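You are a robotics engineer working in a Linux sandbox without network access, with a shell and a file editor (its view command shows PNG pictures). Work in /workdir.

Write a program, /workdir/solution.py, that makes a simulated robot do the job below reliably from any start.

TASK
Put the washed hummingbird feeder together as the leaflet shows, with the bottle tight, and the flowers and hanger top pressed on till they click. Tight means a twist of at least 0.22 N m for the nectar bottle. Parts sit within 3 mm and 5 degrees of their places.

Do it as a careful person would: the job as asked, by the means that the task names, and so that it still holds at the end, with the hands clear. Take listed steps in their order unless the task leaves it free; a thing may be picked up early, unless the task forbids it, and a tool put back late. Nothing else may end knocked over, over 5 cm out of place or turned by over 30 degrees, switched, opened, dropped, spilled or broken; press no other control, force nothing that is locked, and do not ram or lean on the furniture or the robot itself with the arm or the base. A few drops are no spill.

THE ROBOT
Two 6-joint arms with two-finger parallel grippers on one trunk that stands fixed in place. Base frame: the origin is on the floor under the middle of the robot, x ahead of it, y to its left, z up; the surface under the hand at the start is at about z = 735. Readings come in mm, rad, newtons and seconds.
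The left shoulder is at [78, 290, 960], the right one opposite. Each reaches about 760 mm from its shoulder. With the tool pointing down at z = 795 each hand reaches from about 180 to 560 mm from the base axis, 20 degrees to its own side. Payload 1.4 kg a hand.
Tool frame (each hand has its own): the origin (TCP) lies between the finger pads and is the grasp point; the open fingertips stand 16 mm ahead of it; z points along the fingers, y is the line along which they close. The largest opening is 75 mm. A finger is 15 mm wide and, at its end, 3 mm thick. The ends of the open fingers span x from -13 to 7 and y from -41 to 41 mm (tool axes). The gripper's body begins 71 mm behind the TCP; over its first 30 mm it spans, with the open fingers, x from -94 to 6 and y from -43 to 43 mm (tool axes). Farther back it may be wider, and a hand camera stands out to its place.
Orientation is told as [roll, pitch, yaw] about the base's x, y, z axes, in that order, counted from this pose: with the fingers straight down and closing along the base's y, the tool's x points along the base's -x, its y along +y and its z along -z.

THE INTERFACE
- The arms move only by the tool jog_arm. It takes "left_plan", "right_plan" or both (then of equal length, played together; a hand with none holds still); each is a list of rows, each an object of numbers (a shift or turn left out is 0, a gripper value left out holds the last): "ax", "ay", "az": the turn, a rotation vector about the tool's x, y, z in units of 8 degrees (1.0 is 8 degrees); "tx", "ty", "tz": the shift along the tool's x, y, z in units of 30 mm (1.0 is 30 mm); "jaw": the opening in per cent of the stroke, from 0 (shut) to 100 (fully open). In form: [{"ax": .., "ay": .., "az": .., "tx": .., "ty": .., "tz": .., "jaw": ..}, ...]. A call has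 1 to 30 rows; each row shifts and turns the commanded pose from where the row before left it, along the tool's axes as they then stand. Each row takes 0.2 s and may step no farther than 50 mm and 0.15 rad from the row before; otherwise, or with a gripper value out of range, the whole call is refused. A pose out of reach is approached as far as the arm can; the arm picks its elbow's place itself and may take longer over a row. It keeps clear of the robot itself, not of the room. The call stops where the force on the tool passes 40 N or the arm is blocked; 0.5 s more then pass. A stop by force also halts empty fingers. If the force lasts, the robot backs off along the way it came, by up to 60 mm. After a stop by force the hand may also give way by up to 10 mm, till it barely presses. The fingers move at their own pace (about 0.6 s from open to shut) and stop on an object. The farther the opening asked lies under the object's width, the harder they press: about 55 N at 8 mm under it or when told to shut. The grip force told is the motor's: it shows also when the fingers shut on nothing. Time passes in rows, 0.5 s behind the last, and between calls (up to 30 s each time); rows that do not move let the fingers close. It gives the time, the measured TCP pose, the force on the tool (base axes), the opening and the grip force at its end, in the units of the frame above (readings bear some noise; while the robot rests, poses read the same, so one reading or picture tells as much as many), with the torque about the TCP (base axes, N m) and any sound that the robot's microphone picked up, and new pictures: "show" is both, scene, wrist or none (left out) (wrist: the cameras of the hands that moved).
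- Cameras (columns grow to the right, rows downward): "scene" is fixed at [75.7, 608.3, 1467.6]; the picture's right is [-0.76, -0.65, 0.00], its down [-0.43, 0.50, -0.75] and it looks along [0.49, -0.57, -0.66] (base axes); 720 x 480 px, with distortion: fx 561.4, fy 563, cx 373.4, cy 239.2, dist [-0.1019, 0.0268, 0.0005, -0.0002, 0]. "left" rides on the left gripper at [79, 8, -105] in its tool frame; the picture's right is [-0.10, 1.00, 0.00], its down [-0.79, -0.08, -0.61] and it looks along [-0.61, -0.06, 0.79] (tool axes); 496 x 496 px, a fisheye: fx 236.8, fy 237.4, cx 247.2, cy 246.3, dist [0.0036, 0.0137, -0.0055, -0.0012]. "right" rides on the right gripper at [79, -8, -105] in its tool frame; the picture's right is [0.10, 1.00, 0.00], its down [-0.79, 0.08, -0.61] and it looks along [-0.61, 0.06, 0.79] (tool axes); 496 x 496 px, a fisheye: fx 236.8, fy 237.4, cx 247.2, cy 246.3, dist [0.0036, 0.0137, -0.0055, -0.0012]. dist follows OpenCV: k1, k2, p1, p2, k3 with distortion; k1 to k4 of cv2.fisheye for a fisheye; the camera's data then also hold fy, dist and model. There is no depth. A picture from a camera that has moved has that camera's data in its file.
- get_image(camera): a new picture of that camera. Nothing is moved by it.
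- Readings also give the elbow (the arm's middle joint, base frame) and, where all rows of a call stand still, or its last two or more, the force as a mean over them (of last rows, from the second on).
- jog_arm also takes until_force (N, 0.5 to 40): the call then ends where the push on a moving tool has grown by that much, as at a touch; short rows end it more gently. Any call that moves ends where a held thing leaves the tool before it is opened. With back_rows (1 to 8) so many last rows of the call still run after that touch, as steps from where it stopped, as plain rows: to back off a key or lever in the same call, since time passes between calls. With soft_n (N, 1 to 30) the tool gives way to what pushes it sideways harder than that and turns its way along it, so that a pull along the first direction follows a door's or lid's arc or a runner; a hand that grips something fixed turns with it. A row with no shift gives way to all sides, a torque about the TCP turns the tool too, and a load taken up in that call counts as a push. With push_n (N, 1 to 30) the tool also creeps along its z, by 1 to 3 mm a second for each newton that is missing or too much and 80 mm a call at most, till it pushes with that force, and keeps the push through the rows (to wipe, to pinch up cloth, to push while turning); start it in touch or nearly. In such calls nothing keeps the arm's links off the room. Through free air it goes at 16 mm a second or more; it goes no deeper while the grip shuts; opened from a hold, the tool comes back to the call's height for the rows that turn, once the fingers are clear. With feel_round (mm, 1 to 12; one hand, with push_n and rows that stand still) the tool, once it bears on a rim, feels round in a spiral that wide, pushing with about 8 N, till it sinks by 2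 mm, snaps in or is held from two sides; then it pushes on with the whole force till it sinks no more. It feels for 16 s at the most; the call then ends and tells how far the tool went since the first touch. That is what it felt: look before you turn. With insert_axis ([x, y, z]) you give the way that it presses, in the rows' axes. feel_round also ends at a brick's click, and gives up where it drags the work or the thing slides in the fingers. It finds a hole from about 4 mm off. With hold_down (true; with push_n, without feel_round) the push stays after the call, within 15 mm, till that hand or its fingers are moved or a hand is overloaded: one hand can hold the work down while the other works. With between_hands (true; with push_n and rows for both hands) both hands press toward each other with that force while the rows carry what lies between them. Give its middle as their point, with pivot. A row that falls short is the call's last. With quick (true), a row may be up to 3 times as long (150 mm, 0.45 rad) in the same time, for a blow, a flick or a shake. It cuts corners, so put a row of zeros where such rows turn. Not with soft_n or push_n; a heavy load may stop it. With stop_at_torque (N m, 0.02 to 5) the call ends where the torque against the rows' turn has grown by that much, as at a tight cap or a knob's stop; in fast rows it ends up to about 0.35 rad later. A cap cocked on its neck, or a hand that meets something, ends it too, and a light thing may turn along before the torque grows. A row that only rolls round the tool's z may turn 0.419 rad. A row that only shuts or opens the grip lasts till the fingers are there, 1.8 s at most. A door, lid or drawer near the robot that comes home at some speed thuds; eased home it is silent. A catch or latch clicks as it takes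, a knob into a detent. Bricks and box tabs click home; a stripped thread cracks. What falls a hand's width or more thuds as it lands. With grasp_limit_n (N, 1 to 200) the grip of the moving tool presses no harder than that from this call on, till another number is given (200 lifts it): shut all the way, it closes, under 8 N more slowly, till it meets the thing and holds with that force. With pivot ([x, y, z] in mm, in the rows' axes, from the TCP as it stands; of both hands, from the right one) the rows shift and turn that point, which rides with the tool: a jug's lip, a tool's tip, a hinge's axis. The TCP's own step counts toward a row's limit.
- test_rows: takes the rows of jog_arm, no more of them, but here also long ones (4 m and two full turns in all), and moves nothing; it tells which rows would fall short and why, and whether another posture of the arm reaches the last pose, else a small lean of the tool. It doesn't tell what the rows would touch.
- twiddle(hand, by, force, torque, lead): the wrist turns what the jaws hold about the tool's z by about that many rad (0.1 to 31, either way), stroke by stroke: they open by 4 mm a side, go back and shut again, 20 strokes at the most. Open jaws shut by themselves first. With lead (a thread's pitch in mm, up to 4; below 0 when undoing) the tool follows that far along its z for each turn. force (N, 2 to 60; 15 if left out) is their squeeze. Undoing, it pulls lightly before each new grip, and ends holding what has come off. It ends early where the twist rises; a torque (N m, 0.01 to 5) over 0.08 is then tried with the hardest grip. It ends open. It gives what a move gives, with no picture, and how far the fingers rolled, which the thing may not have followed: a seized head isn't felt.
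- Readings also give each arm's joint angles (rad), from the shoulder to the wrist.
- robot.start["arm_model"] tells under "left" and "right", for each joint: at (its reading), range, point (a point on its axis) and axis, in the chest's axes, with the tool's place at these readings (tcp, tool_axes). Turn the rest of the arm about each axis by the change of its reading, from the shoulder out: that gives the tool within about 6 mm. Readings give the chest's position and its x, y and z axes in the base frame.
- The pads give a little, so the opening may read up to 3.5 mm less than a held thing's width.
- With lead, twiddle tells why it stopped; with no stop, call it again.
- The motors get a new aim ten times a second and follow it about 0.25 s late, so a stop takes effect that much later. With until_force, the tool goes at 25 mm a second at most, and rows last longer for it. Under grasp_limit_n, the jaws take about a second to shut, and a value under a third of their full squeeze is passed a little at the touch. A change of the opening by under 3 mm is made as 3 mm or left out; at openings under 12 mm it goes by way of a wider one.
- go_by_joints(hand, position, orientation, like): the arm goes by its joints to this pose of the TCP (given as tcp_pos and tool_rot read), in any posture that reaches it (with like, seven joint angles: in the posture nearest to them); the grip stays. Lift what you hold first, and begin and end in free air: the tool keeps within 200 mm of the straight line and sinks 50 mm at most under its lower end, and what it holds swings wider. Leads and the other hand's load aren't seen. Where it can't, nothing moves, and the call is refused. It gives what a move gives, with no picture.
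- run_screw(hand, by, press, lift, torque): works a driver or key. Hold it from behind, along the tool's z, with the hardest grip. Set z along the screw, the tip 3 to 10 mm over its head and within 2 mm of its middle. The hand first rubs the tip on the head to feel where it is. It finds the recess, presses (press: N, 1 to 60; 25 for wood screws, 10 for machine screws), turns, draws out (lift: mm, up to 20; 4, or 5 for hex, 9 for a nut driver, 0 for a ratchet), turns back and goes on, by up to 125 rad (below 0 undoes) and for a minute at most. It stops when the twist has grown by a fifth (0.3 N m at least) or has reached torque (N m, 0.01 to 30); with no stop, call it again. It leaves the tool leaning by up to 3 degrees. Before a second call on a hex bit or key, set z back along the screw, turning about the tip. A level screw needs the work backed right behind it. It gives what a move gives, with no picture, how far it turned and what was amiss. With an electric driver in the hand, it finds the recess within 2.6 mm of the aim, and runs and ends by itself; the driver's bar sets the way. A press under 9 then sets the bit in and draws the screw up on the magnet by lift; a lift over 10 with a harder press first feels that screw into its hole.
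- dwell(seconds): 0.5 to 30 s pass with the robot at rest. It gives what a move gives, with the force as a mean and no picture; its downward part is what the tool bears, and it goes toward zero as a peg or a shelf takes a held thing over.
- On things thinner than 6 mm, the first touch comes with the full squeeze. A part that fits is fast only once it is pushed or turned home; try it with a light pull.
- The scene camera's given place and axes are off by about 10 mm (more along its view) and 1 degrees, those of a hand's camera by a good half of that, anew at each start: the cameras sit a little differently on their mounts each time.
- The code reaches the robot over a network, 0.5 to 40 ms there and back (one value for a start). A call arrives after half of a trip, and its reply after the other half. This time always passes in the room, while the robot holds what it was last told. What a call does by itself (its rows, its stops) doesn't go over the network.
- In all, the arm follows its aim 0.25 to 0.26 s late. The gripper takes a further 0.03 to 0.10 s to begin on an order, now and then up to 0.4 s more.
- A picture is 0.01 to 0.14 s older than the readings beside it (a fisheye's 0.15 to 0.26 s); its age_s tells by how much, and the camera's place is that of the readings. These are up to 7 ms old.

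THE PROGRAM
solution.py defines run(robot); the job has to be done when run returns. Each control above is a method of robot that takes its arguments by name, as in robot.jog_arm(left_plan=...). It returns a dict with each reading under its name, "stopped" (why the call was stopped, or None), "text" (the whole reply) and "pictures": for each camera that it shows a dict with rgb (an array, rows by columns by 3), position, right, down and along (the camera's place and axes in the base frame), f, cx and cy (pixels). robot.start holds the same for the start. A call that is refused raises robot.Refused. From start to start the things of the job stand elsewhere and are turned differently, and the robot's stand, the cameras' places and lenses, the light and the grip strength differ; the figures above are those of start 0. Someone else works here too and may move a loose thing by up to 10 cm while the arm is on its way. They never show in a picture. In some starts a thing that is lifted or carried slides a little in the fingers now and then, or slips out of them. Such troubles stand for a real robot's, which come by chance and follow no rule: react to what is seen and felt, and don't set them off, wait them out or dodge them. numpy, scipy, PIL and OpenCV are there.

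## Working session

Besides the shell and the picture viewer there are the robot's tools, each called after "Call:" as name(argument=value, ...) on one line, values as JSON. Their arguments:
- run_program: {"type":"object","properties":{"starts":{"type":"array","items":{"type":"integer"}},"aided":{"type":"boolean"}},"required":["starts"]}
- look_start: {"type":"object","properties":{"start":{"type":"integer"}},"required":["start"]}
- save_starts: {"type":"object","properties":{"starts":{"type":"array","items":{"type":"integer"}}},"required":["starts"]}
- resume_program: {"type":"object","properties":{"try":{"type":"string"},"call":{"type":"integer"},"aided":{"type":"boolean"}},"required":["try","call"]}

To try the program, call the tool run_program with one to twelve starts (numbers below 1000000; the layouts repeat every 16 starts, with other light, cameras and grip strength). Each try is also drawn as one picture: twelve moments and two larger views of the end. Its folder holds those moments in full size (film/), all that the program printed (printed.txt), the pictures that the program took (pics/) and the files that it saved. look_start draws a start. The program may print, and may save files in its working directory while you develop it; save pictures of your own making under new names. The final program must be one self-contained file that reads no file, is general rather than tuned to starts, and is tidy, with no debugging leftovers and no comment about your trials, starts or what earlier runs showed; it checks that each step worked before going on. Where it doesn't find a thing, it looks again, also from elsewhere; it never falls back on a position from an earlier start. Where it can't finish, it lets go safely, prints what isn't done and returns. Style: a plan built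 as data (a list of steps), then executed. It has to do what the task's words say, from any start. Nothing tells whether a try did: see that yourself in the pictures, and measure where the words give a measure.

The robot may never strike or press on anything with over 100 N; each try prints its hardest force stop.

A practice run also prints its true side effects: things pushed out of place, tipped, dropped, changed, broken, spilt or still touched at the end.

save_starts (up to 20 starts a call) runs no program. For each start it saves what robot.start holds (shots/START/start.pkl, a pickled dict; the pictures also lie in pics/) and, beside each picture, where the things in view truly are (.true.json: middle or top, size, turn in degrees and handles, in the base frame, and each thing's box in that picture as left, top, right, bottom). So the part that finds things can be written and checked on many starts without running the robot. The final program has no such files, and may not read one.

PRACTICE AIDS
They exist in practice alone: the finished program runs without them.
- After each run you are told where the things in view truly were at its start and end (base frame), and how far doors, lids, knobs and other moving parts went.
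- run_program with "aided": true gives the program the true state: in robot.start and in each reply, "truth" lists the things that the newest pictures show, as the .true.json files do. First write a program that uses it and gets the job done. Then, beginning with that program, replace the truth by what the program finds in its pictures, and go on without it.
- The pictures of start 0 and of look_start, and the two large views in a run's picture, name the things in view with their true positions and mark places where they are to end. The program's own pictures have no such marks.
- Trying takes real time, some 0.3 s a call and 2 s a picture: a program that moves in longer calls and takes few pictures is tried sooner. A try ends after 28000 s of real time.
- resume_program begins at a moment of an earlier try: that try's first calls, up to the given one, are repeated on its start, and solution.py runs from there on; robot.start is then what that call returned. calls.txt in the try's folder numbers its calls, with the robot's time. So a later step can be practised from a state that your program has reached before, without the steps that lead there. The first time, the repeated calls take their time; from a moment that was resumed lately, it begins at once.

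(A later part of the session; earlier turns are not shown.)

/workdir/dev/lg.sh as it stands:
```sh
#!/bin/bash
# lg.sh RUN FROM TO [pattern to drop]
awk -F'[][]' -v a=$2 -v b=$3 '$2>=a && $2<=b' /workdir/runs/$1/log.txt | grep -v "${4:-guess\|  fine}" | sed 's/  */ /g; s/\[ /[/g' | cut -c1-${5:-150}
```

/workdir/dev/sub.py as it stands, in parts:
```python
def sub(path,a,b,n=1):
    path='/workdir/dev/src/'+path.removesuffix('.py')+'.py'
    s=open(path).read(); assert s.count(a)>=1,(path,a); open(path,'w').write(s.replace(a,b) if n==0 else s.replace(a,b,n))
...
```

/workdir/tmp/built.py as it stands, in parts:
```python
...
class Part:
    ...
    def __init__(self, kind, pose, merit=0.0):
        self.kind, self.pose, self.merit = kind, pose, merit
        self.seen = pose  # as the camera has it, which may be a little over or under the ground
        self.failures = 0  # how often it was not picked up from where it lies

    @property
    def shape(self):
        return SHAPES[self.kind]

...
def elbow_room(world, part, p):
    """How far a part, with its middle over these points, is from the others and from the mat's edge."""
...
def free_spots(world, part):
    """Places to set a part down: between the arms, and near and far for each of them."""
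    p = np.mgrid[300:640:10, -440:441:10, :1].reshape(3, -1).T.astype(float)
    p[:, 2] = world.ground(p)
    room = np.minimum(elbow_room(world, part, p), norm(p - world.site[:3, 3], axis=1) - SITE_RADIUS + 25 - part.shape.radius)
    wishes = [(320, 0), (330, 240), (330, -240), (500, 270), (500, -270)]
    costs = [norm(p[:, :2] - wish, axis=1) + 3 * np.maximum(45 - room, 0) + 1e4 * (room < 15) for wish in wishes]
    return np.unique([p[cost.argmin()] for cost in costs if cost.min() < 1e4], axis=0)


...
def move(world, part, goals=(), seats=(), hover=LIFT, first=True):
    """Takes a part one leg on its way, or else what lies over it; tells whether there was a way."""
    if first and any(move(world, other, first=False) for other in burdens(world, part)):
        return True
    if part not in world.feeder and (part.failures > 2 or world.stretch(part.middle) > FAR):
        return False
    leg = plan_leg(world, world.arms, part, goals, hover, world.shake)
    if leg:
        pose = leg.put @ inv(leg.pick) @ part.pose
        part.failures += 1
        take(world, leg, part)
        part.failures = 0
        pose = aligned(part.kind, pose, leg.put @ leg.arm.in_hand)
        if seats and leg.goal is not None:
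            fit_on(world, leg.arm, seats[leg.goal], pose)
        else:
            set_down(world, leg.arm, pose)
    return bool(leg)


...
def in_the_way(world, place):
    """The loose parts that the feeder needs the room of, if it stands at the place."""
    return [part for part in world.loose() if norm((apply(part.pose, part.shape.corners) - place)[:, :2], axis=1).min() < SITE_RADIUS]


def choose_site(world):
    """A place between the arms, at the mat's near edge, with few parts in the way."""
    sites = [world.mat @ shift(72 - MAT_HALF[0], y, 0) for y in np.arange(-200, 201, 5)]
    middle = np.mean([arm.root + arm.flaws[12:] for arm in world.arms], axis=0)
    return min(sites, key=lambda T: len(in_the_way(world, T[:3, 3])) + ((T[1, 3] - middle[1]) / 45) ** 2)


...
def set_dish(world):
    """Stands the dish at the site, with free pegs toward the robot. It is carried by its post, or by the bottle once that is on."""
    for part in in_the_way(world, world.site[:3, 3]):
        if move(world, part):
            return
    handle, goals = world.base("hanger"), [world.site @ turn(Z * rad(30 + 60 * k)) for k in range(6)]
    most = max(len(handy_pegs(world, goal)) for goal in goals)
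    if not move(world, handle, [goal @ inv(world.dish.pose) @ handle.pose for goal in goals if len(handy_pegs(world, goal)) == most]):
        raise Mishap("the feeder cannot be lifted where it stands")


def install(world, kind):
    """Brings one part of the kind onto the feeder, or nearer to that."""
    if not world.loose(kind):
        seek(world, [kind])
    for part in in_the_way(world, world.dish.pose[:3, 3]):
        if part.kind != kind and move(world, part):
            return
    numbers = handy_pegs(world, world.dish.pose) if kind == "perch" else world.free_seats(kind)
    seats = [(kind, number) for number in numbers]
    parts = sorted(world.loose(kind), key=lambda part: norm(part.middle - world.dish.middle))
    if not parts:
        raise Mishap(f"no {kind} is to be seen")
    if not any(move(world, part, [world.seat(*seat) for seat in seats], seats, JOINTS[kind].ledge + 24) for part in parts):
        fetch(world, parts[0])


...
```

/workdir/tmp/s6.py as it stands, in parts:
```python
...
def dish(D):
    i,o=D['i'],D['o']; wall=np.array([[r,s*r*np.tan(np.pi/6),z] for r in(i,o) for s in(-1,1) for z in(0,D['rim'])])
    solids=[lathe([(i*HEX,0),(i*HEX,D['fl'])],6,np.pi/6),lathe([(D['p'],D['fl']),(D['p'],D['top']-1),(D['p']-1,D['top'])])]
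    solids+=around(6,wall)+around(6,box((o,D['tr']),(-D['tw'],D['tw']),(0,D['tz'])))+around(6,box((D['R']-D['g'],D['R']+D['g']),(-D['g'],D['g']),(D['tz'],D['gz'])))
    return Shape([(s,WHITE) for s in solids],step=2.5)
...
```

```bash
cd /workdir; dev/lg.sh 055_start68 885 990 "guess\|  fine\|feeder\|follow"; cat dev/src/d_arm.py
```

```text
[889] seen flower [329. -243.4 746.8] 67.13 0.38 was -inf
[889] ==== STEP click the six flowers onto the cover t 1707.50 cpu 369 wall 1756
[889] leg flower [329. -243.4 746.8] 67.13 left 1.24 0 [515.6 27.3 803.9] 52.13 14.71
[894] seen flower [330. -244. 752.4] 69.46 0.57 was -inf
[894] found [3.1 -13.8 1.7 -1.9 -1.7 2.9]
[894] raw [-3.2 13.2 3.3]
[902] at [0.3 -1.1 3.3 -0.6 -0. -0.8]
[907] at [2.1 -0.4 1.7 -1.1 0.2 -1.2]
[911] at [-0.5 0.1 -1.1 0. 0.2 -0.1]
[912] width 28.10 28.30
[913] width 27.40 28.30
[918] enter 0 0 [0.1 5.1 28.9 2.6 -0.9 -0. ] [0.2 -0.1 0.4]
[920] enter 1 0 [0.9 1.6 13. 1. 0.2 -0. ] [-0.5 0.7 0.2]
[922] enter 2 0 [0.2 0.4 10.4 1.8 0.9 -0. ] [-0.2 1.3 -0.1]
[924] enter 10 1 [0.3 -0.1 7.7 1.8 1.1 -0. ] [1.4 1.6 3.4]
[926] enter 11 1 [-1.5 0.4 7.8 1.6 2.7 -0. ] [-0.5 0.7 4. ]
[928] enter 12 1 [0.5 0.3 7.8 -0.2 -0.1 0. ] [0.8 0.3 4.6]
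[930] enter 13 1 [0.1 0.2 7.8 0.4 -0.1 -0. ] [1.4 0.7 4.2]
[932] enter 14 1 [-2.3 0.3 6.2 0.6 0.8 -0. ] [-0.2 0.8 3.6]
[934] enter 15 1 [-1.6 -0.5 6.2 0.7 1.5 -0. ] [0.2 0.5 3.8]
[936] enter 16 1 [-0.5 -1.5 7.9 1. 1.3 -0. ] [0. 1.3 3.2]
[938] enter 17 1 [-0.9 1.4 6.6 1.7 1.6 -0. ] [0.4 0.3 1.7]
[940] enter 18 1 [-0.4 -0.9 6.3 1.3 2. -0. ] [0.9 0.6 3.8]
[942] enter 19 1 [0.6 0.5 7.8 1.9 1.6 -0. ] [0. 0.9 2.9]
[944] enter 20 1 [0.9 -1.2 7.8 2. 1.8 -0. ] [-0.6 -0.1 2.3]
[946] enter 21 1 [-0.2 0.7 7.5 -0.1 0.3 -0. ] [-1.2 1.6 3.1]
[948] enter 22 1 [1.2 -0.8 7.8 -0.1 -0. 0. ] [-0.5 0.1 3. ]
[950] enter 23 1 [1.1 2.1 7.2 -0.5 -0.4 0. ] [1.8 1.1 2.8]
[950] MISHAP the flower does not go on
[950] ==== STEP click the six flowers onto the cover t 1840.50 cpu 383 wall 1861
[959] seen flower [327.4 239. 745.6] 1.86 0.82 was -inf
[959] leg flower [327.6 238.8 743.6] 1.86 left 1.12 0 [511.5 19. 802.5] 16.01 14.82
[962] seen flower [327.9 241.1 745.4] 0.22 0.53 was -inf
[962] found [1.4 -0.6 -0.5 1.7 -0.7 0. ]
[962] raw [-1.4 1.4 2.3]
[969] at [0.6 -0.1 0.9 -0.9 -0.3 0.1]
[970] width 27.10 28.30
[971] width 26.70 28.30
[975] enter 0 0 [-3.6 -1.8 27.1 -0. 0.2 -0. ] [0. 0.4 -0.4]
[977] enter 1 0 [0.5 0.7 13.7 -0.1 0.1 -0. ] [0. 0.1 0.6]
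[979] enter 10 1 [-0.3 -0.1 2.1 0.1 -0.1 -0. ] [-0.3 -0.7 2.8]
[980] press [-3.4 2.4 4.1] [510.7 20.6 802. ]
[981] press [1.3 -1.7 8.3] [510.3 19.8 801.8]
[982] press [-2.1 1.6 10.3] [510.2 20.6 800.5]
[983] press [1. -1. 14.1] [510.4 20.8 800.1]
[984] t=1901.7 left n=2 {} p=[509.9 20.1 799.2] F=[0.0, -1.1, 17.5] M=[-0.07, -0.1, 0.01] w=26.5 stop=None {'heard': 'snap'}
[984] press [0. -1.1 17.5] [509.9 20.1 799.2]
[988] seated ('flower', 0) [0. -0.4 0.1 -0.8 -1.1 0. ]
[988] ==== STEP set the bottle on the post t 1906.60 cpu 391 wall 1910
[988] drag bottle [678.8 -89. 774.9] right 7.10 [-15. 75. 0.] 42.50 [-0.1 -0.9 -0.5] [0.37, 1.03, 1.09, 0.24, -0.09, -0.83] []
from c_vision import *  # dev
# ---------------------------------------------------------------------------
# The arms
# ---------------------------------------------------------------------------

AXES = (2, 1, 1, 1, 0, 2)
LINKS = np.array([[20.4, 0, 0], [0, 0, 264], [-59.9, 0, 245], [0.4, 0, 74.5], [0, 0, 0], [44, 0, 165.7]])
MASSES = np.array([0, 1.47, 0.98, 0.47, 0.4, 0.7])
FOREARM, STRAIGHT = norm(LINKS[2]), np.arctan2(59.9, 245)
LOWEST = np.array([-2.5, -1.53, STRAIGHT + 0.21, -1.53, -1.53, -2.05])
HIGHEST = np.array([2.5, 2.05, 3.05, 1.53, 1.53, 2.05])
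EASY_ELBOW = 0.8  # straighter than this, the readings lose touch with the true arm
DOWN = np.diag([-1.0, 1, -1])
STIFFNESS = np.array([80, 80, 80, 10, 10, 10]) * 1000.0  # N mm a radian
WIDEST = 75.0

# What the robot keeps its hands from, counted from a shoulder with y outward: the beam that carries the arms, and
# upright posts (x, y, top, radius) for the arm's own foot and the other arm at home. The hand counts as balls.
BEAM = np.array([105, 130, -100])
POSTS = np.array([[0, 0, 0, 65], [0, -600, 400, 65], [170, -740, 400, 70]])
BALLS = np.array([[84, 0, -115, 25], [-38, 0, -65, 75], [-40, 0, -175, 42], [-55, 0, -235, 25], [-17, 0, -15, 47]])

# What parts the true arm from its readings: joint offsets, the joints' give per N m, a shift of the shoulder.
USUAL_FLAWS = np.r_[np.zeros(6), rad([0, 0.06, 0.01, 0.4, 0.5, 2.0]), np.zeros(3)]
FLAW_SPREAD = np.r_[rad([2, 1.5, 1.5, 4, 4, 4]), rad([0.01, 0.02, 0.03, 0.15, 0.5, 0.5]), 15, 15, 15]


def about(axis, a):
    """Rotations about a coordinate axis by an array of angles."""
    i, j = (axis + 1) % 3, (axis + 2) % 3
    R = np.zeros(np.shape(a) + (3, 3))
    R[..., axis, axis] = 1
    R[..., i, i] = R[..., j, j] = np.cos(a)
    R[..., j, i], R[..., i, j] = np.sin(a), -np.sin(a)
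    return R


def chain(q):
    """The tool's pose from the shoulder, and a point and the direction of each joint's axis."""
    R, p, points, axes = np.eye(3), np.zeros(q.shape[:-1] + (3,)), [], []
    for k, axis in enumerate(AXES):
        R = R @ about(axis, q[..., k])
        points.append(p)
        axes.append(R[..., axis])
        p = p + R @ LINKS[k]
    return frame(R, p), points, axes


def forward(q):
    return chain(q)[0]


def weight(q):
    """The torque of the arm's weight on each joint."""
    tool, points, axes = chain(q)
    middles = [(a + b) / 2 for a, b in zip(points, points[1:])] + [(tool @ [-30, 0, -90, 1])[..., :3]]
    levers = [sum(MASSES[m] * (middles[m] - points[k]) for m in range(k, 6)) for k in range(6)]
    return np.stack([(np.cross(r, -0.00981 * Z) * a).sum(-1) for r, a in zip(levers, axes)], -1)


def inverse(T):
    """Joint angles for tool poses; the elbow comes out straight where they are out of reach."""
    wrist = T[..., :3, 3] - T[..., :3, :3] @ LINKS[5]
    yaw = np.arctan2(wrist[..., 1], wrist[..., 0])
    M = about(2, -yaw) @ T[..., :3, :3]
    pitch = np.arctan2(M[..., 0, 2], M[..., 2, 2]) % (2 * np.pi)
    w = (about(2, -yaw) @ wrist[..., None])[..., 0] - about(1, pitch) @ LINKS[3] - LINKS[0]
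    upper = LINKS[1, 2]
    bend = np.arccos(np.clip(((w * w).sum(-1) - upper ** 2 - FOREARM ** 2) / (2 * upper * FOREARM), -1, 1))
    lift = np.arctan2(w[..., 0], w[..., 2]) - np.arctan2(FOREARM * np.sin(bend), upper + FOREARM * np.cos(bend))
    return np.stack([yaw, lift, bend + STRAIGHT, pitch - lift - bend - STRAIGHT,
                     -np.arcsin(np.clip(M[..., 1, 2], -1, 1)), np.arctan2(M[..., 1, 0], M[..., 1, 1])], -1)


def upright(azimuth, lean, roll=0.0):
    """A tool orientation: fingers leaning from straight down toward an azimuth, rolled about themselves."""
    return about(2, azimuth) @ about(1, -lean) @ DOWN @ about(2, roll)


# The hand in the tool's frame. Finger sections: z, back face x, thickness.
FINGER = [(16, -4.3, 2.5), (6, -16.1, 4.3), (-5, -25.5, 5.7), (-20, -37.6, 10.3), (-36, -50.5, 17), (-52, -67.3, 23.2)]
TIP = 16.0


@lru_cache(None)
def make_hand(width):
    cuts = [box((back, 6 + 0.02 * (TIP - z)), (width / 2 + 0.04 * (TIP - z), width / 2 + thick), (z,)) for z, back, thick in FINGER]
    solids = [np.vstack(pair) * [1, s, 1] for pair in zip(cuts, cuts[1:]) for s in (1, -1)]
    half = max(43, width / 2 + 24)
    hand = Shape([(s, BLACK) for s in solids + [box((-94, 7), (-half, half), (-100, -62))]], step=1.0, seam=0.15)
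    hand.edges = hand.edges[hand.edges["p"][:, 2] > -45]
    return hand


class Mishap(Exception):
    """Something did not go as it should; the step is taken up again from what is then seen."""


class Arm:
    """One arm: its readings, where its hand truly is, and its moves. Poses are the true tool's."""

    def __init__(self, robot, name):
        self.robot, self.name = robot, name
        self.side = 1 if name == "left" else -1
        self.root = np.add(robot.start["chest position"], (60, 300 * self.side, 0))
        self.flaws = USUAL_FLAWS
        self.rounds = []  # the sightings from which the flaws were reckoned
        self.white = np.full(3, 180.0)  # the colour of the grey mat in this hand's camera
        self.held = self.in_hand = None  # the part in the fingers, and its pose in the tool's frame
        self.clicked = False  # whether a click was heard since the held part was taken
        self.read(robot.start)
        self.aim, self.adrift = self.q, True  # the joint angles last commanded, and whether they are in doubt
        self.mount = inv(shift(self.root) @ forward(self.q)) @ camera_pose(robot.start["pictures"][name])

    def read(self, reply):
        R = Rotation.from_euler("xyz", reply[self.name + "_tool_rot"]).as_matrix() @ DOWN
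        self.q = inverse(frame(R, reply[self.name + "_tcp_pos"] - self.root))
        self.width = reply[self.name + "_width"]
        self.force, self.moment = np.array(reply[self.name + "_ft_force"]), np.array(reply[self.name + "_moment"])
        self.clicked |= "snap" in str(reply.get("heard"))

    def tool(self, q, flaws=None):
        flaws = self.flaws if flaws is None else flaws
        return shift(self.root + flaws[12:]) @ forward(q + flaws[:6] + flaws[6:12] * weight(q))

    def joints(self, T):
        """The readings at which the tool truly has these poses; past a limit where it cannot."""
        true = inverse(shift(-self.root - self.flaws[12:]) @ T)
        q = true - self.flaws[:6] - self.flaws[6:12] * weight(true)
        q[..., 2] = np.where(true[..., 2] < STRAIGHT + 0.1, STRAIGHT, q[..., 2])
        return q

    def leeway(self, q):
        """How far joint angles stay from their nearest limit (rad); 150 mm of room to the robot's body count as 1."""
        p = apply(forward(q), BALLS[:, :3]) * (1, self.side, 1)
        rooms = [norm(np.maximum(p - BEAM, 0), axis=-1)]
        rooms += [norm(np.maximum(p - (x, y, top), (-1e4, -1e4, 0)), axis=-1) - radius for x, y, top, radius in POSTS]
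        return np.minimum(np.minimum(q - LOWEST, HIGHEST - q).min(-1), (np.min(rooms, 0) - BALLS[:, 3]).min(-1) / 150)

    @property
    def pose(self):
        return self.tool(self.q)

    def jog(self, rows, **options):
        try:
            reply = self.robot.jog_arm(**{self.name + "_plan": rows}, **options)
        except self.robot.Refused as why:
            raise Mishap(f"a move was refused ({why})") from why
        self.read(reply)
        trace(self, rows, options, reply)  # dev
        why = reply["stopped"] or next((key for key in reply if "out of reach" in key), None)
        if why:
            self.aim, self.adrift = self.q, True
            raise Mishap(f"the {self.name} arm stopped ({why})")
        return reply

    def anchor(self):
        """Makes the commanded pose, which a stop leaves only roughly known, certain again."""
        T = shift(self.root) @ forward(self.aim)
        with suppress(self.robot.Refused):
            self.read(self.robot.go_by_joints(hand=self.name, position=T[:3, 3].tolist(),
                                              orientation=Rotation.from_matrix(T[:3, :3] @ DOWN).as_euler("xyz").tolist()))
            self.adrift = False

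    def command(self, aims):
        """Commands joint angles, one row each, or more where they lie far apart."""
        aims = np.clip(aims, LOWEST - 0.03, HIGHEST + 0.03)
        aims = np.vstack([sweep(a, b, 36) for a, b in zip([self.aim, *aims], aims)] + [np.zeros((0, 6))])
        for first in range(0, len(aims), 30):
            some = aims[first:first + 30]
            poses = forward(np.vstack([self.aim, some]))
            self.jog([row(step) for step in inv(poses[:-1]) @ poses[1:]])
            self.aim = some[-1]

    def follow(self, path):
        """Moves through joint angles, the command staying as far ahead of the readings as it is."""
        self.command(path + self.aim - self.q)

    def travel(self, path):
        """Moves through joint angles, the command's lead fading on the way."""
        self.command(path + np.linspace(self.aim - self.q, 0, len(path) + 1)[1:])

    def glide(self, goal, pace=10.0):
        """Moves in a straight line, pace millimetres a row."""
        path = self.joints(line(self.pose, goal, pace))
        if self.leeway(path).min() < -0.03:
            raise Mishap("a place is out of reach")
        self.follow(path)

    def settle(self, goal, within=0.9, tries=6):
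        """Corrects for the joints' friction until the tool rests at the goal, or on something, or can reach no farther."""
        for _ in range(tries):
            miss = gap(self.pose, goal)
            step = nudge(self.pose, 0.8 * miss)
            if norm(miss * [1, 1, 1, 30, 30, 30]) < within or self.force @ unit(miss[:3]) < -4.5 or self.leeway(self.joints(step)) < -0.03:
                break
            self.glide(step)

    def lead(self, force, point):
        """How far the command must lead the joints for a point of the tool to press with a force."""
        motion = gap(self.pose, self.tool(self.q + 1e-5 * np.eye(6))) / 1e-5
        return motion @ np.r_[force, np.cross(point - self.pose[:3, 3], force)] / STIFFNESS

    def ease(self):
        """Takes the command back until the tool hardly bears down any more."""
        for _ in range(4):
            if self.force[2] > 3.5:
                self.command([self.aim + self.lead(Z * (self.force[2] - 1), self.pose[:3, 3])])

    def twist(self, point):
        """The torque on the tool about the vertical through a point (N m)."""
        return self.moment[2] + np.cross(self.pose[:3, 3] - point, self.force)[2] / 1000

    def jaws(self, width):
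        self.jog([{"jaw": float(np.clip(100 * width / WIDEST, 0, 100))}, {}, {}], grasp_limit_n=200)

    def pinch(self, width):
        """Shuts the fingers gently, so that nothing is shot out of them, and then firmly if they have met that width."""
        for force in (7, 200):
            self.jog([{"jaw": 0}, {}, {}], grasp_limit_n=force)
            log("  width", self.width, width)  # dev
            if not -4 < self.width - width < 3:
                return False
        return True

    def look(self):
        picture = self.jog([{}, {}], show="wrist")["pictures"][self.name]
        view = View(picture, self.pose @ self.mount, self.white)
        view.screens.append((make_hand(round(self.width)), self.pose, 1.0))
        keep_view(self, picture, view)  # dev
        return view


def row(step):
    turned, shifted = np.degrees(rotvec(step)) / 8, step[:3, 3] / 30
    return dict(zip(("ax", "ay", "az", "tx", "ty", "tz"), map(float, (*turned, *shifted))))


def line(start, goal, pace):
    whole = gap(start, goal)
    n = int(max(norm(whole[:3]) / pace, norm(whole[3:]) / (0.006 * pace))) + 1
    return np.array([nudge(start, whole * k / n) for k in range(1, n + 1)])


def sweep(a, b, pace=30.0):
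    """Joint angles from a to b, in steps of at most pace millimetres and with no joint much faster."""
    elbow = abs(b[2] - a[2]) / (0.12 * max(min(a[2], b[2]) - STRAIGHT, 0.15))  # it is slowest where it is nearly straight
    for n in itertools.count(int(max(abs(b - a).max() / (0.0036 * pace), elbow)) + 1):
        path = np.linspace(a, b, n + 1)
        T = forward(path)
        steps = inv(T[:-1]) @ T[1:]
        if norm(steps[:, :3, 3], axis=1).max() < pace and norm(rotvec(steps), axis=1).max() < 0.004 * pace:
            return path[1:]
```

```bash
cd /workdir; for s in 68 69 73 78 80 81 82; do echo == $s; grep -a "^\[[0-9]*\] \(leg\|drag\|MISHAP\)" runs/055_start$s/log.txt | awk '{ if ($2=="MISHAP") printf "! "; else if ($2=="drag") printf "D%s ", substr($3,1,1); else { g="+"; if ($0 ~ /None/) g="-"; printf "%s%s ", substr($3,1,1), g } }'; echo; done
```

```text
== 68
f- p- ! p- ! p- d+ p+ p+ d+ p+ p- ! p+ d+ p- p+ d+ p+ c+ f+ f+ f+ f+ f+ Df b- ! Df Db Df ! Df Df Df Df f- f+ ! f+ Db b+ h+ 
== 69
p- d+ p+ f- p+ d+ p+ p+ ! p+ d+ p+ p- p+ c+ f+ f+ f+ f+ f+ f+ b- h- ! b+ h- h+ 
== 73
d+ p+ p+ d+ p+ p+ d+ p+ d+ p- p+ c+ f+ f+ f- ! f- ! f- ! f+ f+ f- ! f- f+ Df b- f- f+ b+ h- h+ 
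== 78
f- ! f- d+ ! d+ p+ b- p+ d+ p+ p+ d+ p+ d+ p+ c- c+ f+ f+ f+ f+ f- f+ f+ b+ h+ 
== 80
d+ ! d+ ! d+ p- p+ p+ d+ p+ p+ d+ p+ p+ c+ f+ f+ f+ f+ f+ f+ b+ Dh h+ 
== 81
d+ p+ p- p+ d+ p+ p+ d+ p+ d+ p+ c+ f+ f+ f+ f+ f+ f- ! f- f+ b+ h+ 
== 82
f- d+ ! d+ b- p+ p+ d+ p+ p+ d+ p+ p- p+ c+ f+ f+ f+ f+ f+ f+ b- b+ h+ ! h- h+ 
```

```bash
cd /workdir; cat dev/sub.py; python3 - <<'E'
import sys; sys.path.insert(0,'dev')
from sub import *
sub('f_plan','''    room = np.minimum(elbow_room(world, part, p), norm(p - world.site[:3, 3], axis=1) - SITE_RADIUS + 25 - part.shape.radius)
''','''    aside = np.min([norm(p - T[:3, 3], axis=1) for T in (world.site, world.dish.pose)], axis=0) - SITE_RADIUS - part.shape.radius
    room = np.minimum(elbow_room(world, part, p), aside + 25)
''')
sub('f_plan','1e4 * (room < 15) for wish','1e4 * ((room < 15) | (aside < 6)) for wish')
sub('e_world','''        self.failures = 0  # how often it was not picked up from where it lies
''','''        self.failures = 0  # how often it was not picked up from where it lies
        self.legs = 0  # how often it was carried while loose
''')
sub('k_job','goals, hover, world.shake)','goals, hover, world.shake + 0.4 * max(part.legs - 2, 0))')
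sub('k_job','''        part.failures = 0
        pose = aligned''','''        part.failures, part.legs = 0, part.legs + (part not in world.feeder)
        pose = aligned''')
sub('k_job','''def choose_site(world):''','''def make_room(world, place, but=None):
    """Moves a loose part, other than of this kind, out of the feeder's way; tells whether it did."""
    return any(part.kind != but and part.legs < 4 and move(world, part) for part in in_the_way(world, place))


def choose_site(world):''')
sub('k_job','''    for part in in_the_way(world, world.site[:3, 3]):
        if move(world, part):
            return
''','''    if make_room(world, world.site[:3, 3]):
        return
''')
sub('k_job','''    for part in in_the_way(world, world.dish.pose[:3, 3]):
        if part.kind != kind and move(world, part):
            return
''','''    if make_room(world, world.dish.pose[:3, 3], kind):
        return
''')
E
grep -n "legs" dev/src/*.py | cut -c1-160; cat tmp/dry.py
```

```text
def sub(path,a,b,n=1):
    path='/workdir/dev/src/'+path.removesuffix('.py')+'.py'
    s=open(path).read(); assert s.count(a)>=1,(path,a); open(path,'w').write(s.replace(a,b) if n==0 else s.replace(a,b,n))
def between(path,a,b,new):
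    """replace from the start of a up to (not including) b"""
    path='/workdir/dev/src/'+path.removesuffix('.py')+'.py'
    s=open(path).read(); i=s.index(a); j=len(s) if b is None else s.index(b,i+1); open(path,'w').write(s[:i]+new+s[j:])
dev/src/e_world.py:47:        self.legs = 0  # how often it was carried while loose
dev/src/f_plan.py:297:        legs = ((ends[0], first, 18), (first, last, 30), (last, ends[1], 18))
dev/src/f_plan.py:298:        path = np.vstack([sweep(a, b, pace) for a, b, pace in legs if pace == 30 or (a != b).any()])
dev/src/k_job.py:21:    leg = plan_leg(world, world.arms, part, goals, hover, world.shake + 0.4 * max(part.legs - 2, 0))
dev/src/k_job.py:27:        part.failures, part.legs = 0, part.legs + (part not in world.feeder)
dev/src/k_job.py:55:    return any(part.kind != but and part.legs < 4 and move(world, part) for part in in_the_way(world, place))
import sys; sys.path.insert(0,'/workdir/tmp')
from truthworld import *
import k_job
devlog.S['quiet']=True
out=[]
def take_(w,leg,part): leg.arm.held=part; leg.arm.in_hand=inv(leg.pick)@part.pose; out.append(f"{part.kind[0]}{part.tilt:.0f}{leg.arm.name[0].upper()}{leg.cost:.1f}{'*' if leg.goal is not None else ''}")
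def fit_(w,arm,seat,pose): arm.held.pose=pose; w.mounted[seat]=arm.held; arm.held=None
def set_(w,arm,pose):
    p=arm.held; arm.held=None; w.put(p,pose)
    if p.kind!='dish':
        tilt=p.tilt; rest=min(DROPS[p.kind],key=lambda d:abs(abs(d[1])-tilt))[2]
        if abs(abs(rest)-tilt)>1:
            m=p.middle; R=rot(unit(np.cross(Z,pose[:3,2]))*rad(abs(rest)-tilt))@pose[:3,:3]
            T=frame(R,m-R@p.shape.middle); T[2,3]+=w.ground(m)-apply(T,p.shape.corners)[:,2].min(); p.pose=T
def drag_(w,arm,part,pose,way): out.append("drag"+part.kind[0]); w.put(part,shift(way[-1])@part.pose); part.pose=bedded(w,part,part.middle+100*Z)
k_job.take,k_job.fit_on,k_job.set_down,k_job.drag=take_,fit_,set_,drag_
for s in map(int,sys.argv[1:]):
    w,arms=make(s); w.surveyed=True; w.site=choose_site(w); out.clear(); t0=time.time()
    for a in arms: a.rounds=[0,0]
    for p in w.loose():
        if p.kind in('hanger','perch','cover') and 0<p.tilt<80:  # tilt direction unknown: away from the mat
            m=p.middle; l=apply(inv(w.mat),m)[:2]; k=np.argmax(abs(l)-MAT_HALF); d=np.eye(3)[k]*np.sign(l[k])
            R=rot(np.cross(Z,d)*rad(p.tilt))@about(2,heading(p.pose)); p.pose=frame(R,m-R@p.shape.middle); p.pose=bedded(w,p,m+Z*100)
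    for n in range(70):
        step=next((st for st in PLAN if not st.done(w)),None)
        if not step: break
        if 'screw' in step.name:
            arm,g=plan_stroke(w); w.tight=True; continue
        try: step.act(w)
        except Mishap as m:
            out.append(f'!{m}')
            kind=str(m).split()[1]
            if kind not in JOINTS: break
            for p in w.loose(kind): out.append(str(p.middle.round())); seat=(kind,w.free_seats(kind)[0]); p.pose=w.seat(*seat); w.mounted[seat]=p
    print(s,round(w.site[1,3]),len(out),'legs',round(time.time()-t0),'s:',' '.join(out),flush=True)
```

```bash
cd /workdir; cat tmp/truthworld.py; export OMP_NUM_THREADS=1 OPENBLAS_NUM_THREADS=1; (timeout 500 python3 tmp/dry.py 3 4 > tmp/o1.txt 2>&1 &); timeout 500 python3 tmp/dry.py 12 13; sleep 5; cat tmp/o1.txt
```

```text
import sys; sys.path[:0]=['/workdir/dev/src','/workdir/dev']
from k_job import *
import pickle,dbg,time,devlog,json,glob
def truth(s):
    T={}
    for f in glob.glob(f'/workdir/shots/{s}/pics/*.true.json'):
        d=json.load(open(f))
        for t in (d if isinstance(d,list) else d.get('things',d)): T[tuple(t['centre'])]=t
    return list(T.values())
def make(s):
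    class R: start=pickle.load(open(f'/workdir/shots/{s}/start.pkl','rb'))
    arms=[Arm(R,h) for h in ('left','right')]
    T=truth(s); w=World(arms); w.floor=TABLE_TOP; w.dish.pose=dbg.truepose([t for t in T if t['name']=='nectar dish'][0])
    def bad(y):
        w.mat=shift(570,y,747); n=0
        for t in T:
            if t['name'] in('perch','feeding flower') and t['tilt'] in(0,180): n+=(w.ground(np.array(t['centre']))==747)!=(t['centre'][2]>750)
        return n+abs(y-w.dish.pose[1,3])/500
    w.mat=shift(570,min((-60,-10,40,90,140),key=bad),747)
    for t in T:
        if t['name'] in dbg.KIND and t['name']!='nectar dish':
            p=Part(dbg.KIND[t['name']],dbg.truepose(t)); w.parts.append(p)
    return w,arms
if __name__=='__main__':
    devlog.S['quiet']=True
    for s in range(16):
        w,arms=make(s); out=[]
        t0=time.time(); w.floor=UNSEEN
        for a in arms:
            T=vantages(w,a,8); out.append((len(T),norm((T@a.mount)[:,:3,3]-w.dish.middle,axis=1).round().astype(int).tolist(),np.ptp(a.joints(T),axis=0).round(1).tolist()))
        print(s,w.mat[:2,3],w.dish.pose[:2,3],out,round(time.time()-t0,1))
12 25 21 legs 38 s: d0L1.1* p0L1.7* p18L1.0* d0L0.4* p0L1.7* p0L1.9* d0L0.4* p0L4.4 p0R0.8* d0L0.4* p0L2.0* c0L1.4* f0R1.0* f0R0.3* f0R0.8* f0R1.2* f0R1.4* f3R1.7* b90R2.1* h0R7.0 h0L1.6*
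13 15 26 legs 31 s: f0R0.1 b90R1.0 d0L1.3* p23L1.6* p0L1.9* d0L0.6* p0L1.7* p0L1.9* d0L0.6* p0L0.9* p0L4.5 p0R0.6* c0L2.2* f0R0.4* f0R0.4* f0R0.4* f0R1.1* f180R6.5 f65L1.0* dragf dragf f180R7.0 f65L1.5* b90R5.9 b90L2.1* h0R1.7*
3 -10 24 legs 42 s: p0L0.6 p0L0.6 b89R1.3 d0R1.1* p0L0.8* p0L1.9* d0R0.7* p0L1.8* p0L2.5* d0R0.7* p0L1.7* p0L1.6* c0L3.1* f0R0.2* f0R0.3* f0R0.5* f0R1.1* f0R1.0* f180R7.6 f65R4.9 f0L1.1* b90R2.3* h15R7.4 h0R1.9*
4 0 24 legs 31 s: p20R0.4 f0R0.2 d0L1.4* p0R0.7* p0L1.9* d0L0.8* p0L0.8* p0L8.7* d0L0.8* p0L0.8* p0L1.7* c0L3.1* f0R0.2* f0R0.3* f0R0.5* f0R1.1* f0R1.1* dragb dragf dragf f0R4.9 f0L1.1* b90L7.6* h0R1.7*
```

```bash
cd /workdir; cat dev/src/h_start.py; grep -n "def truepose" -A14 dev/dbg.py; cat dev/src/b_parts.py | sed -n 40,80p
```

```text
from f_plan import *  # dev
# ---------------------------------------------------------------------------
# Getting to know the arms: each looks at the dish from many postures
# ---------------------------------------------------------------------------


def find_mount(arm, picture):
    """Corrects the camera's place on the hand by where it sees the open fingers."""
    lever = np.eye(6)
    lever[:3, 3:] = np.cross(np.eye(3), arm.mount[:3, 3])
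    fit = best_fit([View(picture, arm.mount)], make_hand(round(arm.width)), np.eye(4), lever @ spread(5, 0.5) @ lever.T, 8)
    if fit.score > 0.5:
        arm.mount = inv(fit.pose) @ arm.mount
    log("mount", arm.name, fit.score, gap(np.eye(4), fit.pose))  # dev


def search_dish(view, doubt):
    """The dish's pose, sought all over the middle of the table; doubt is the camera's error in degrees."""
    starts = [shift(x, y, MAT_TOP) @ turn(Z * rad(yaw)) for x in range(410, 720, 70) for y in range(-280, 281, 70) for yaw in (0, 30)]
    cov = spread((25, 25, 6 * doubt), (doubt, doubt, 10))
    fit = max((fit_shape([view], SHAPES["dish"], T, cov) for T in starts), key=lambda f: f.score)
    log("search", fit.score, fit.count, fit.pose[:3, 3])  # dev
    if fit.score > 0.33 and fit.count > 100:
        return frame(about(2, heading(fit.pose)), (*fit.pose[:2, 3], MAT_TOP))


def find_dish(robot, world):
    picture = robot.get_image(camera="scene")["pictures"]["scene"]
    dish = search_dish(View(picture, camera_pose(picture)), 0.8)
    for y, arm in itertools.product((150, 0, 250), world.arms):
        if dish is None:
            go(world, arm, frame(upright(rad(-25 * arm.side), rad(35)), (430, y * arm.side, 970)))
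            dish = search_dish(arm.look(), 3)
    if dish is None:
        raise Mishap("the dish was not found")
    world.dish.pose, world.mat = dish, shift(dish[:3, 3] - 50 * X)


def at_ease(arm, poses, leeway):
    """Whether the arm takes these poses with so much leeway, and with readings that can be trusted."""
    q = arm.joints(poses)
    return (arm.leeway(q) > leeway) & (q[..., 2] > EASY_ELBOW)


def vantages(world, arm, low, count):
    """Tool poses over a height from which the camera sees the dish, as unlike in the joints as can be, the most ordinary first."""
    place = world.rng.uniform((270, -170, low), (620, 430, low + 130), (40000, 3)) * (1, arm.side, 1)
    azimuth, lean, roll = world.rng.uniform((-0.7, -0.2, -np.pi), (0.7, 1, np.pi), (len(place), 3)).T
    T = frame(upright(azimuth + np.arctan2(*(place - arm.root).T[1::-1]), lean, roll), place)
    eye = T @ arm.mount
    seen = apply(inv(eye), [world.dish.middle])[:, 0]
    good = (abs(unit(seen)[:, 0]) < 0.45) & (abs(unit(seen)[:, 1] + 0.45) < 0.17) & (seen[:, 2] > 150)
    good &= (unit(eye[:, :3, 3] - world.dish.middle)[:, 2] > 0.5) & at_ease(arm, T, 0.15)
    T = T[good][np.argsort(np.maximum(norm(seen[good], axis=1), 340), kind="stable")[:500]]
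    T = T[world.room(T, hand_skin(75)) > 20]
    q = arm.joints(T) * [2.5, 2, 2, 1.5, 1.5, 0.7]
    chosen = [np.argmin(norm(q - np.median(q, 0), axis=1))] if len(T) else []
    while 0 < len(chosen) < count:
        chosen.append(np.argmax(norm(q[:, None] - q[chosen], axis=2).min(1)))
    order = chosen[:1]
    while left := [k for k in chosen if k not in order]:
        order.append(min(left, key=lambda k: norm(q[k] - q[order[-1]])))
    return T[order]


def solve_flaws(arm, mount, rounds):
    """Sets the arm's flaws so that all sightings (joint angles, dish from the camera) of each round agree.

    The first round's dish fixes the frame; a later one may lie a little off. Gives its pose and which sightings fit."""
    q, seen, number = map(np.array, zip(*[(*sighting, k) for k, (_, sightings) in enumerate(rounds) for sighting in sightings]))
    noise = np.repeat([1, rad(0.3)], 3) * np.maximum(norm(seen[:, :3, 3], axis=1, keepdims=True) / 300, 1)

    def unpack(x):
        moves = np.r_[0, 0, 0, x[21:]].reshape(-1, 3) @ np.diag([6, 6, 0, 0, 0, rad(2)])[[0, 1, 5]]
        dishes = np.array([nudge(dish, move) for (dish, _), move in zip(rounds, moves)])
        return USUAL_FLAWS + x[:15] * FLAW_SPREAD, nudge(np.eye(4), x[15:21] * np.repeat([0.7, rad(0.3)], 3)) @ mount, dishes

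    def misfit(x):
        flaws, camera, dishes = unpack(x)
        return np.r_[(gap(dishes[number], arm.tool(q, flaws) @ camera @ seen) / noise).ravel(), x]

    result = least_squares(misfit, np.zeros(18 + 3 * len(rounds)), loss="soft_l1")
    arm.flaws, arm.mount, dishes = unpack(result.x)
    S["res"] = result.fun[:6 * len(q)].reshape(-1, 6)  # dev
    return dishes[-1], abs(result.fun[:6 * len(q)]).reshape(-1, 6).max(1) < 5


def calibrate(world, arm):
    """Adds a round of sightings of the dish, where it now stands, to what is known of the arm."""
    before = arm.flaws, arm.mount
    dish = frame(about(2, heading(world.dish.pose)), (*world.dish.pose[:2, 3], MAT_TOP))
    sightings, found, agree = [], dish, []
    arm.jaws(WIDEST)
    for pose in vantages(world, arm, max(world.floor, MAT_TOP) + 40, 8):
        with suppress(Mishap):
            go(world, arm, pose)
        view = arm.look()
        screen(view, world, world.dish)
        doubt = (spread(20, 4), 30) if len(sightings) < 3 and not arm.rounds else (spread(8, 2), 10)
        fit = best_fit([view], SHAPES["dish"], found, *doubt)
        log("  sighting", fit.score, fit.count, gap(found, fit.pose), round(norm(view.pose[:3, 3] - dish[:3, 3])))  # dev
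        if arm.rounds and fit.count > 200 and (fit.score < 0.3 or norm(gap(found, fit.pose)[:3]) > 22):
            agree = []
            break
        if fit.score > 0.4 and fit.count > 200:
            sightings.append((arm.q, inv(view.pose) @ fit.pose))
            found, agree = solve_flaws(arm, before[1], arm.rounds + [(dish, sightings)])
    log("flaws", arm.name, len(sightings), agree, str(S.get("res", np.zeros((1, 1))).std(0)), str(np.degrees(arm.flaws[:6])), arm.flaws[12:], gap(dish, found))  # dev
    sightings = list(itertools.compress(sightings[::-1], agree[::-1]))
    arm.flaws, arm.mount = before
    if len(sightings) < 5:
        world.located = False
        raise Mishap(f"the {arm.name} hand's sightings of the dish do not agree")
    arm.rounds.append((dish, sightings))
    world.put(world.dish, solve_flaws(arm, arm.mount, arm.rounds)[0])
26:def truepose(t):
27-    from a_geom import shift,turn,Z,X,Y,rad
28-    from b_parts import SHAPES
29-    return shift(t['centre'])@turn(Z*rad(t['yaw']))@turn((-Y if 'bottle' in t['name'] else X)*rad(t['tilt']))@shift(-SHAPES[KIND[t['name']]].middle)
30-def compose(items):
31-    """one Shape from placed shapes"""
32-    import copy
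33-    from a_geom import Shape,Solid,apply
34-    s=Shape.__new__(Shape); s.solids=[]; s.colours=[]; E=[]
35-    for sh,T in items:
36-        s.solids+=[Solid(apply(T,x.corners)) for x in sh.solids]; s.colours+=sh.colours
37-        e=sh.edges.copy(); e['p']=apply(T,e['p'])
38-        for k in ('along','n1','n2'): e[k]=e[k]@T[:3,:3].T
39-        E.append(e)
40-    s.edges=np.concatenate(E); return s
    solids = [(lathe([(21.2, 0), (21.2, 15.3)], 32), RED), (lathe([(5.1, 122), (5.1, 132.8), (4.1, 133.8)], 16), RED),
              (lathe([(16, 15.3), (28, 40.5), (28, 111), (20, 122)], 32), CLEAR)]
    return Shape(solids, [(ring(12, 0), -Z)])


def make_hanger():
    hoop = [apply(shift(0, 0, 30.4) @ turn(Y * k * np.pi / 8) @ shift(10, 0, 0), ring(2.4, 0, 12)) for k in range(17)]
    solids = [lathe([(28, 0), (28, 8.4), (17.6, 15.3), (5, 20.9)], 40)] + [np.vstack(pair) for pair in zip(hoop, hoop[1:])]
    return Shape([(s, RED) for s in solids], step=1.5, seam=0.12)


SHAPES = {"dish": make_dish(), "cover": make_cover(), "perch": make_perch(),
          "flower": make_flower(), "bottle": make_bottle(), "hanger": make_hanger()}
ROUND = ("flower", "hanger", "bottle")
FOLD = {"dish": 6, "cover": 6, "perch": 1, "flower": 24, "bottle": 24, "hanger": 24}  # like positions in a full turn


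def aligned(kind, pose, like):
    """The pose, turned about its axis to the like position that is nearest to another."""
    spin, step = heading(inv(pose) @ like), 2 * np.pi / FOLD[kind]
    return pose @ turn(Z * (spin if kind in ROUND else step * round(spin / step)))


# Where each part goes: the part that carries it, how many seats there are, where the first lies,
# how high above its seat the part stands if it misses its peg, and whether it clicks home.
Joint = namedtuple("Joint", "base count at ledge clicks")
JOINTS = {
    "perch": Joint("dish", 6, (PEG_RADIUS, 0, 3.1), 16.1, False),
    "cover": Joint("dish", 1, (0, 0, 19), 27.5, False),
    "flower": Joint("cover", 6, (PIN_RADIUS, 0, 10.1), 7.9, True),
    "bottle": Joint("dish", 1, (0, 0, 41), 11.5, False),
    "hanger": Joint("bottle", 1, (0, 0, 122), 11.8, True),
}
```

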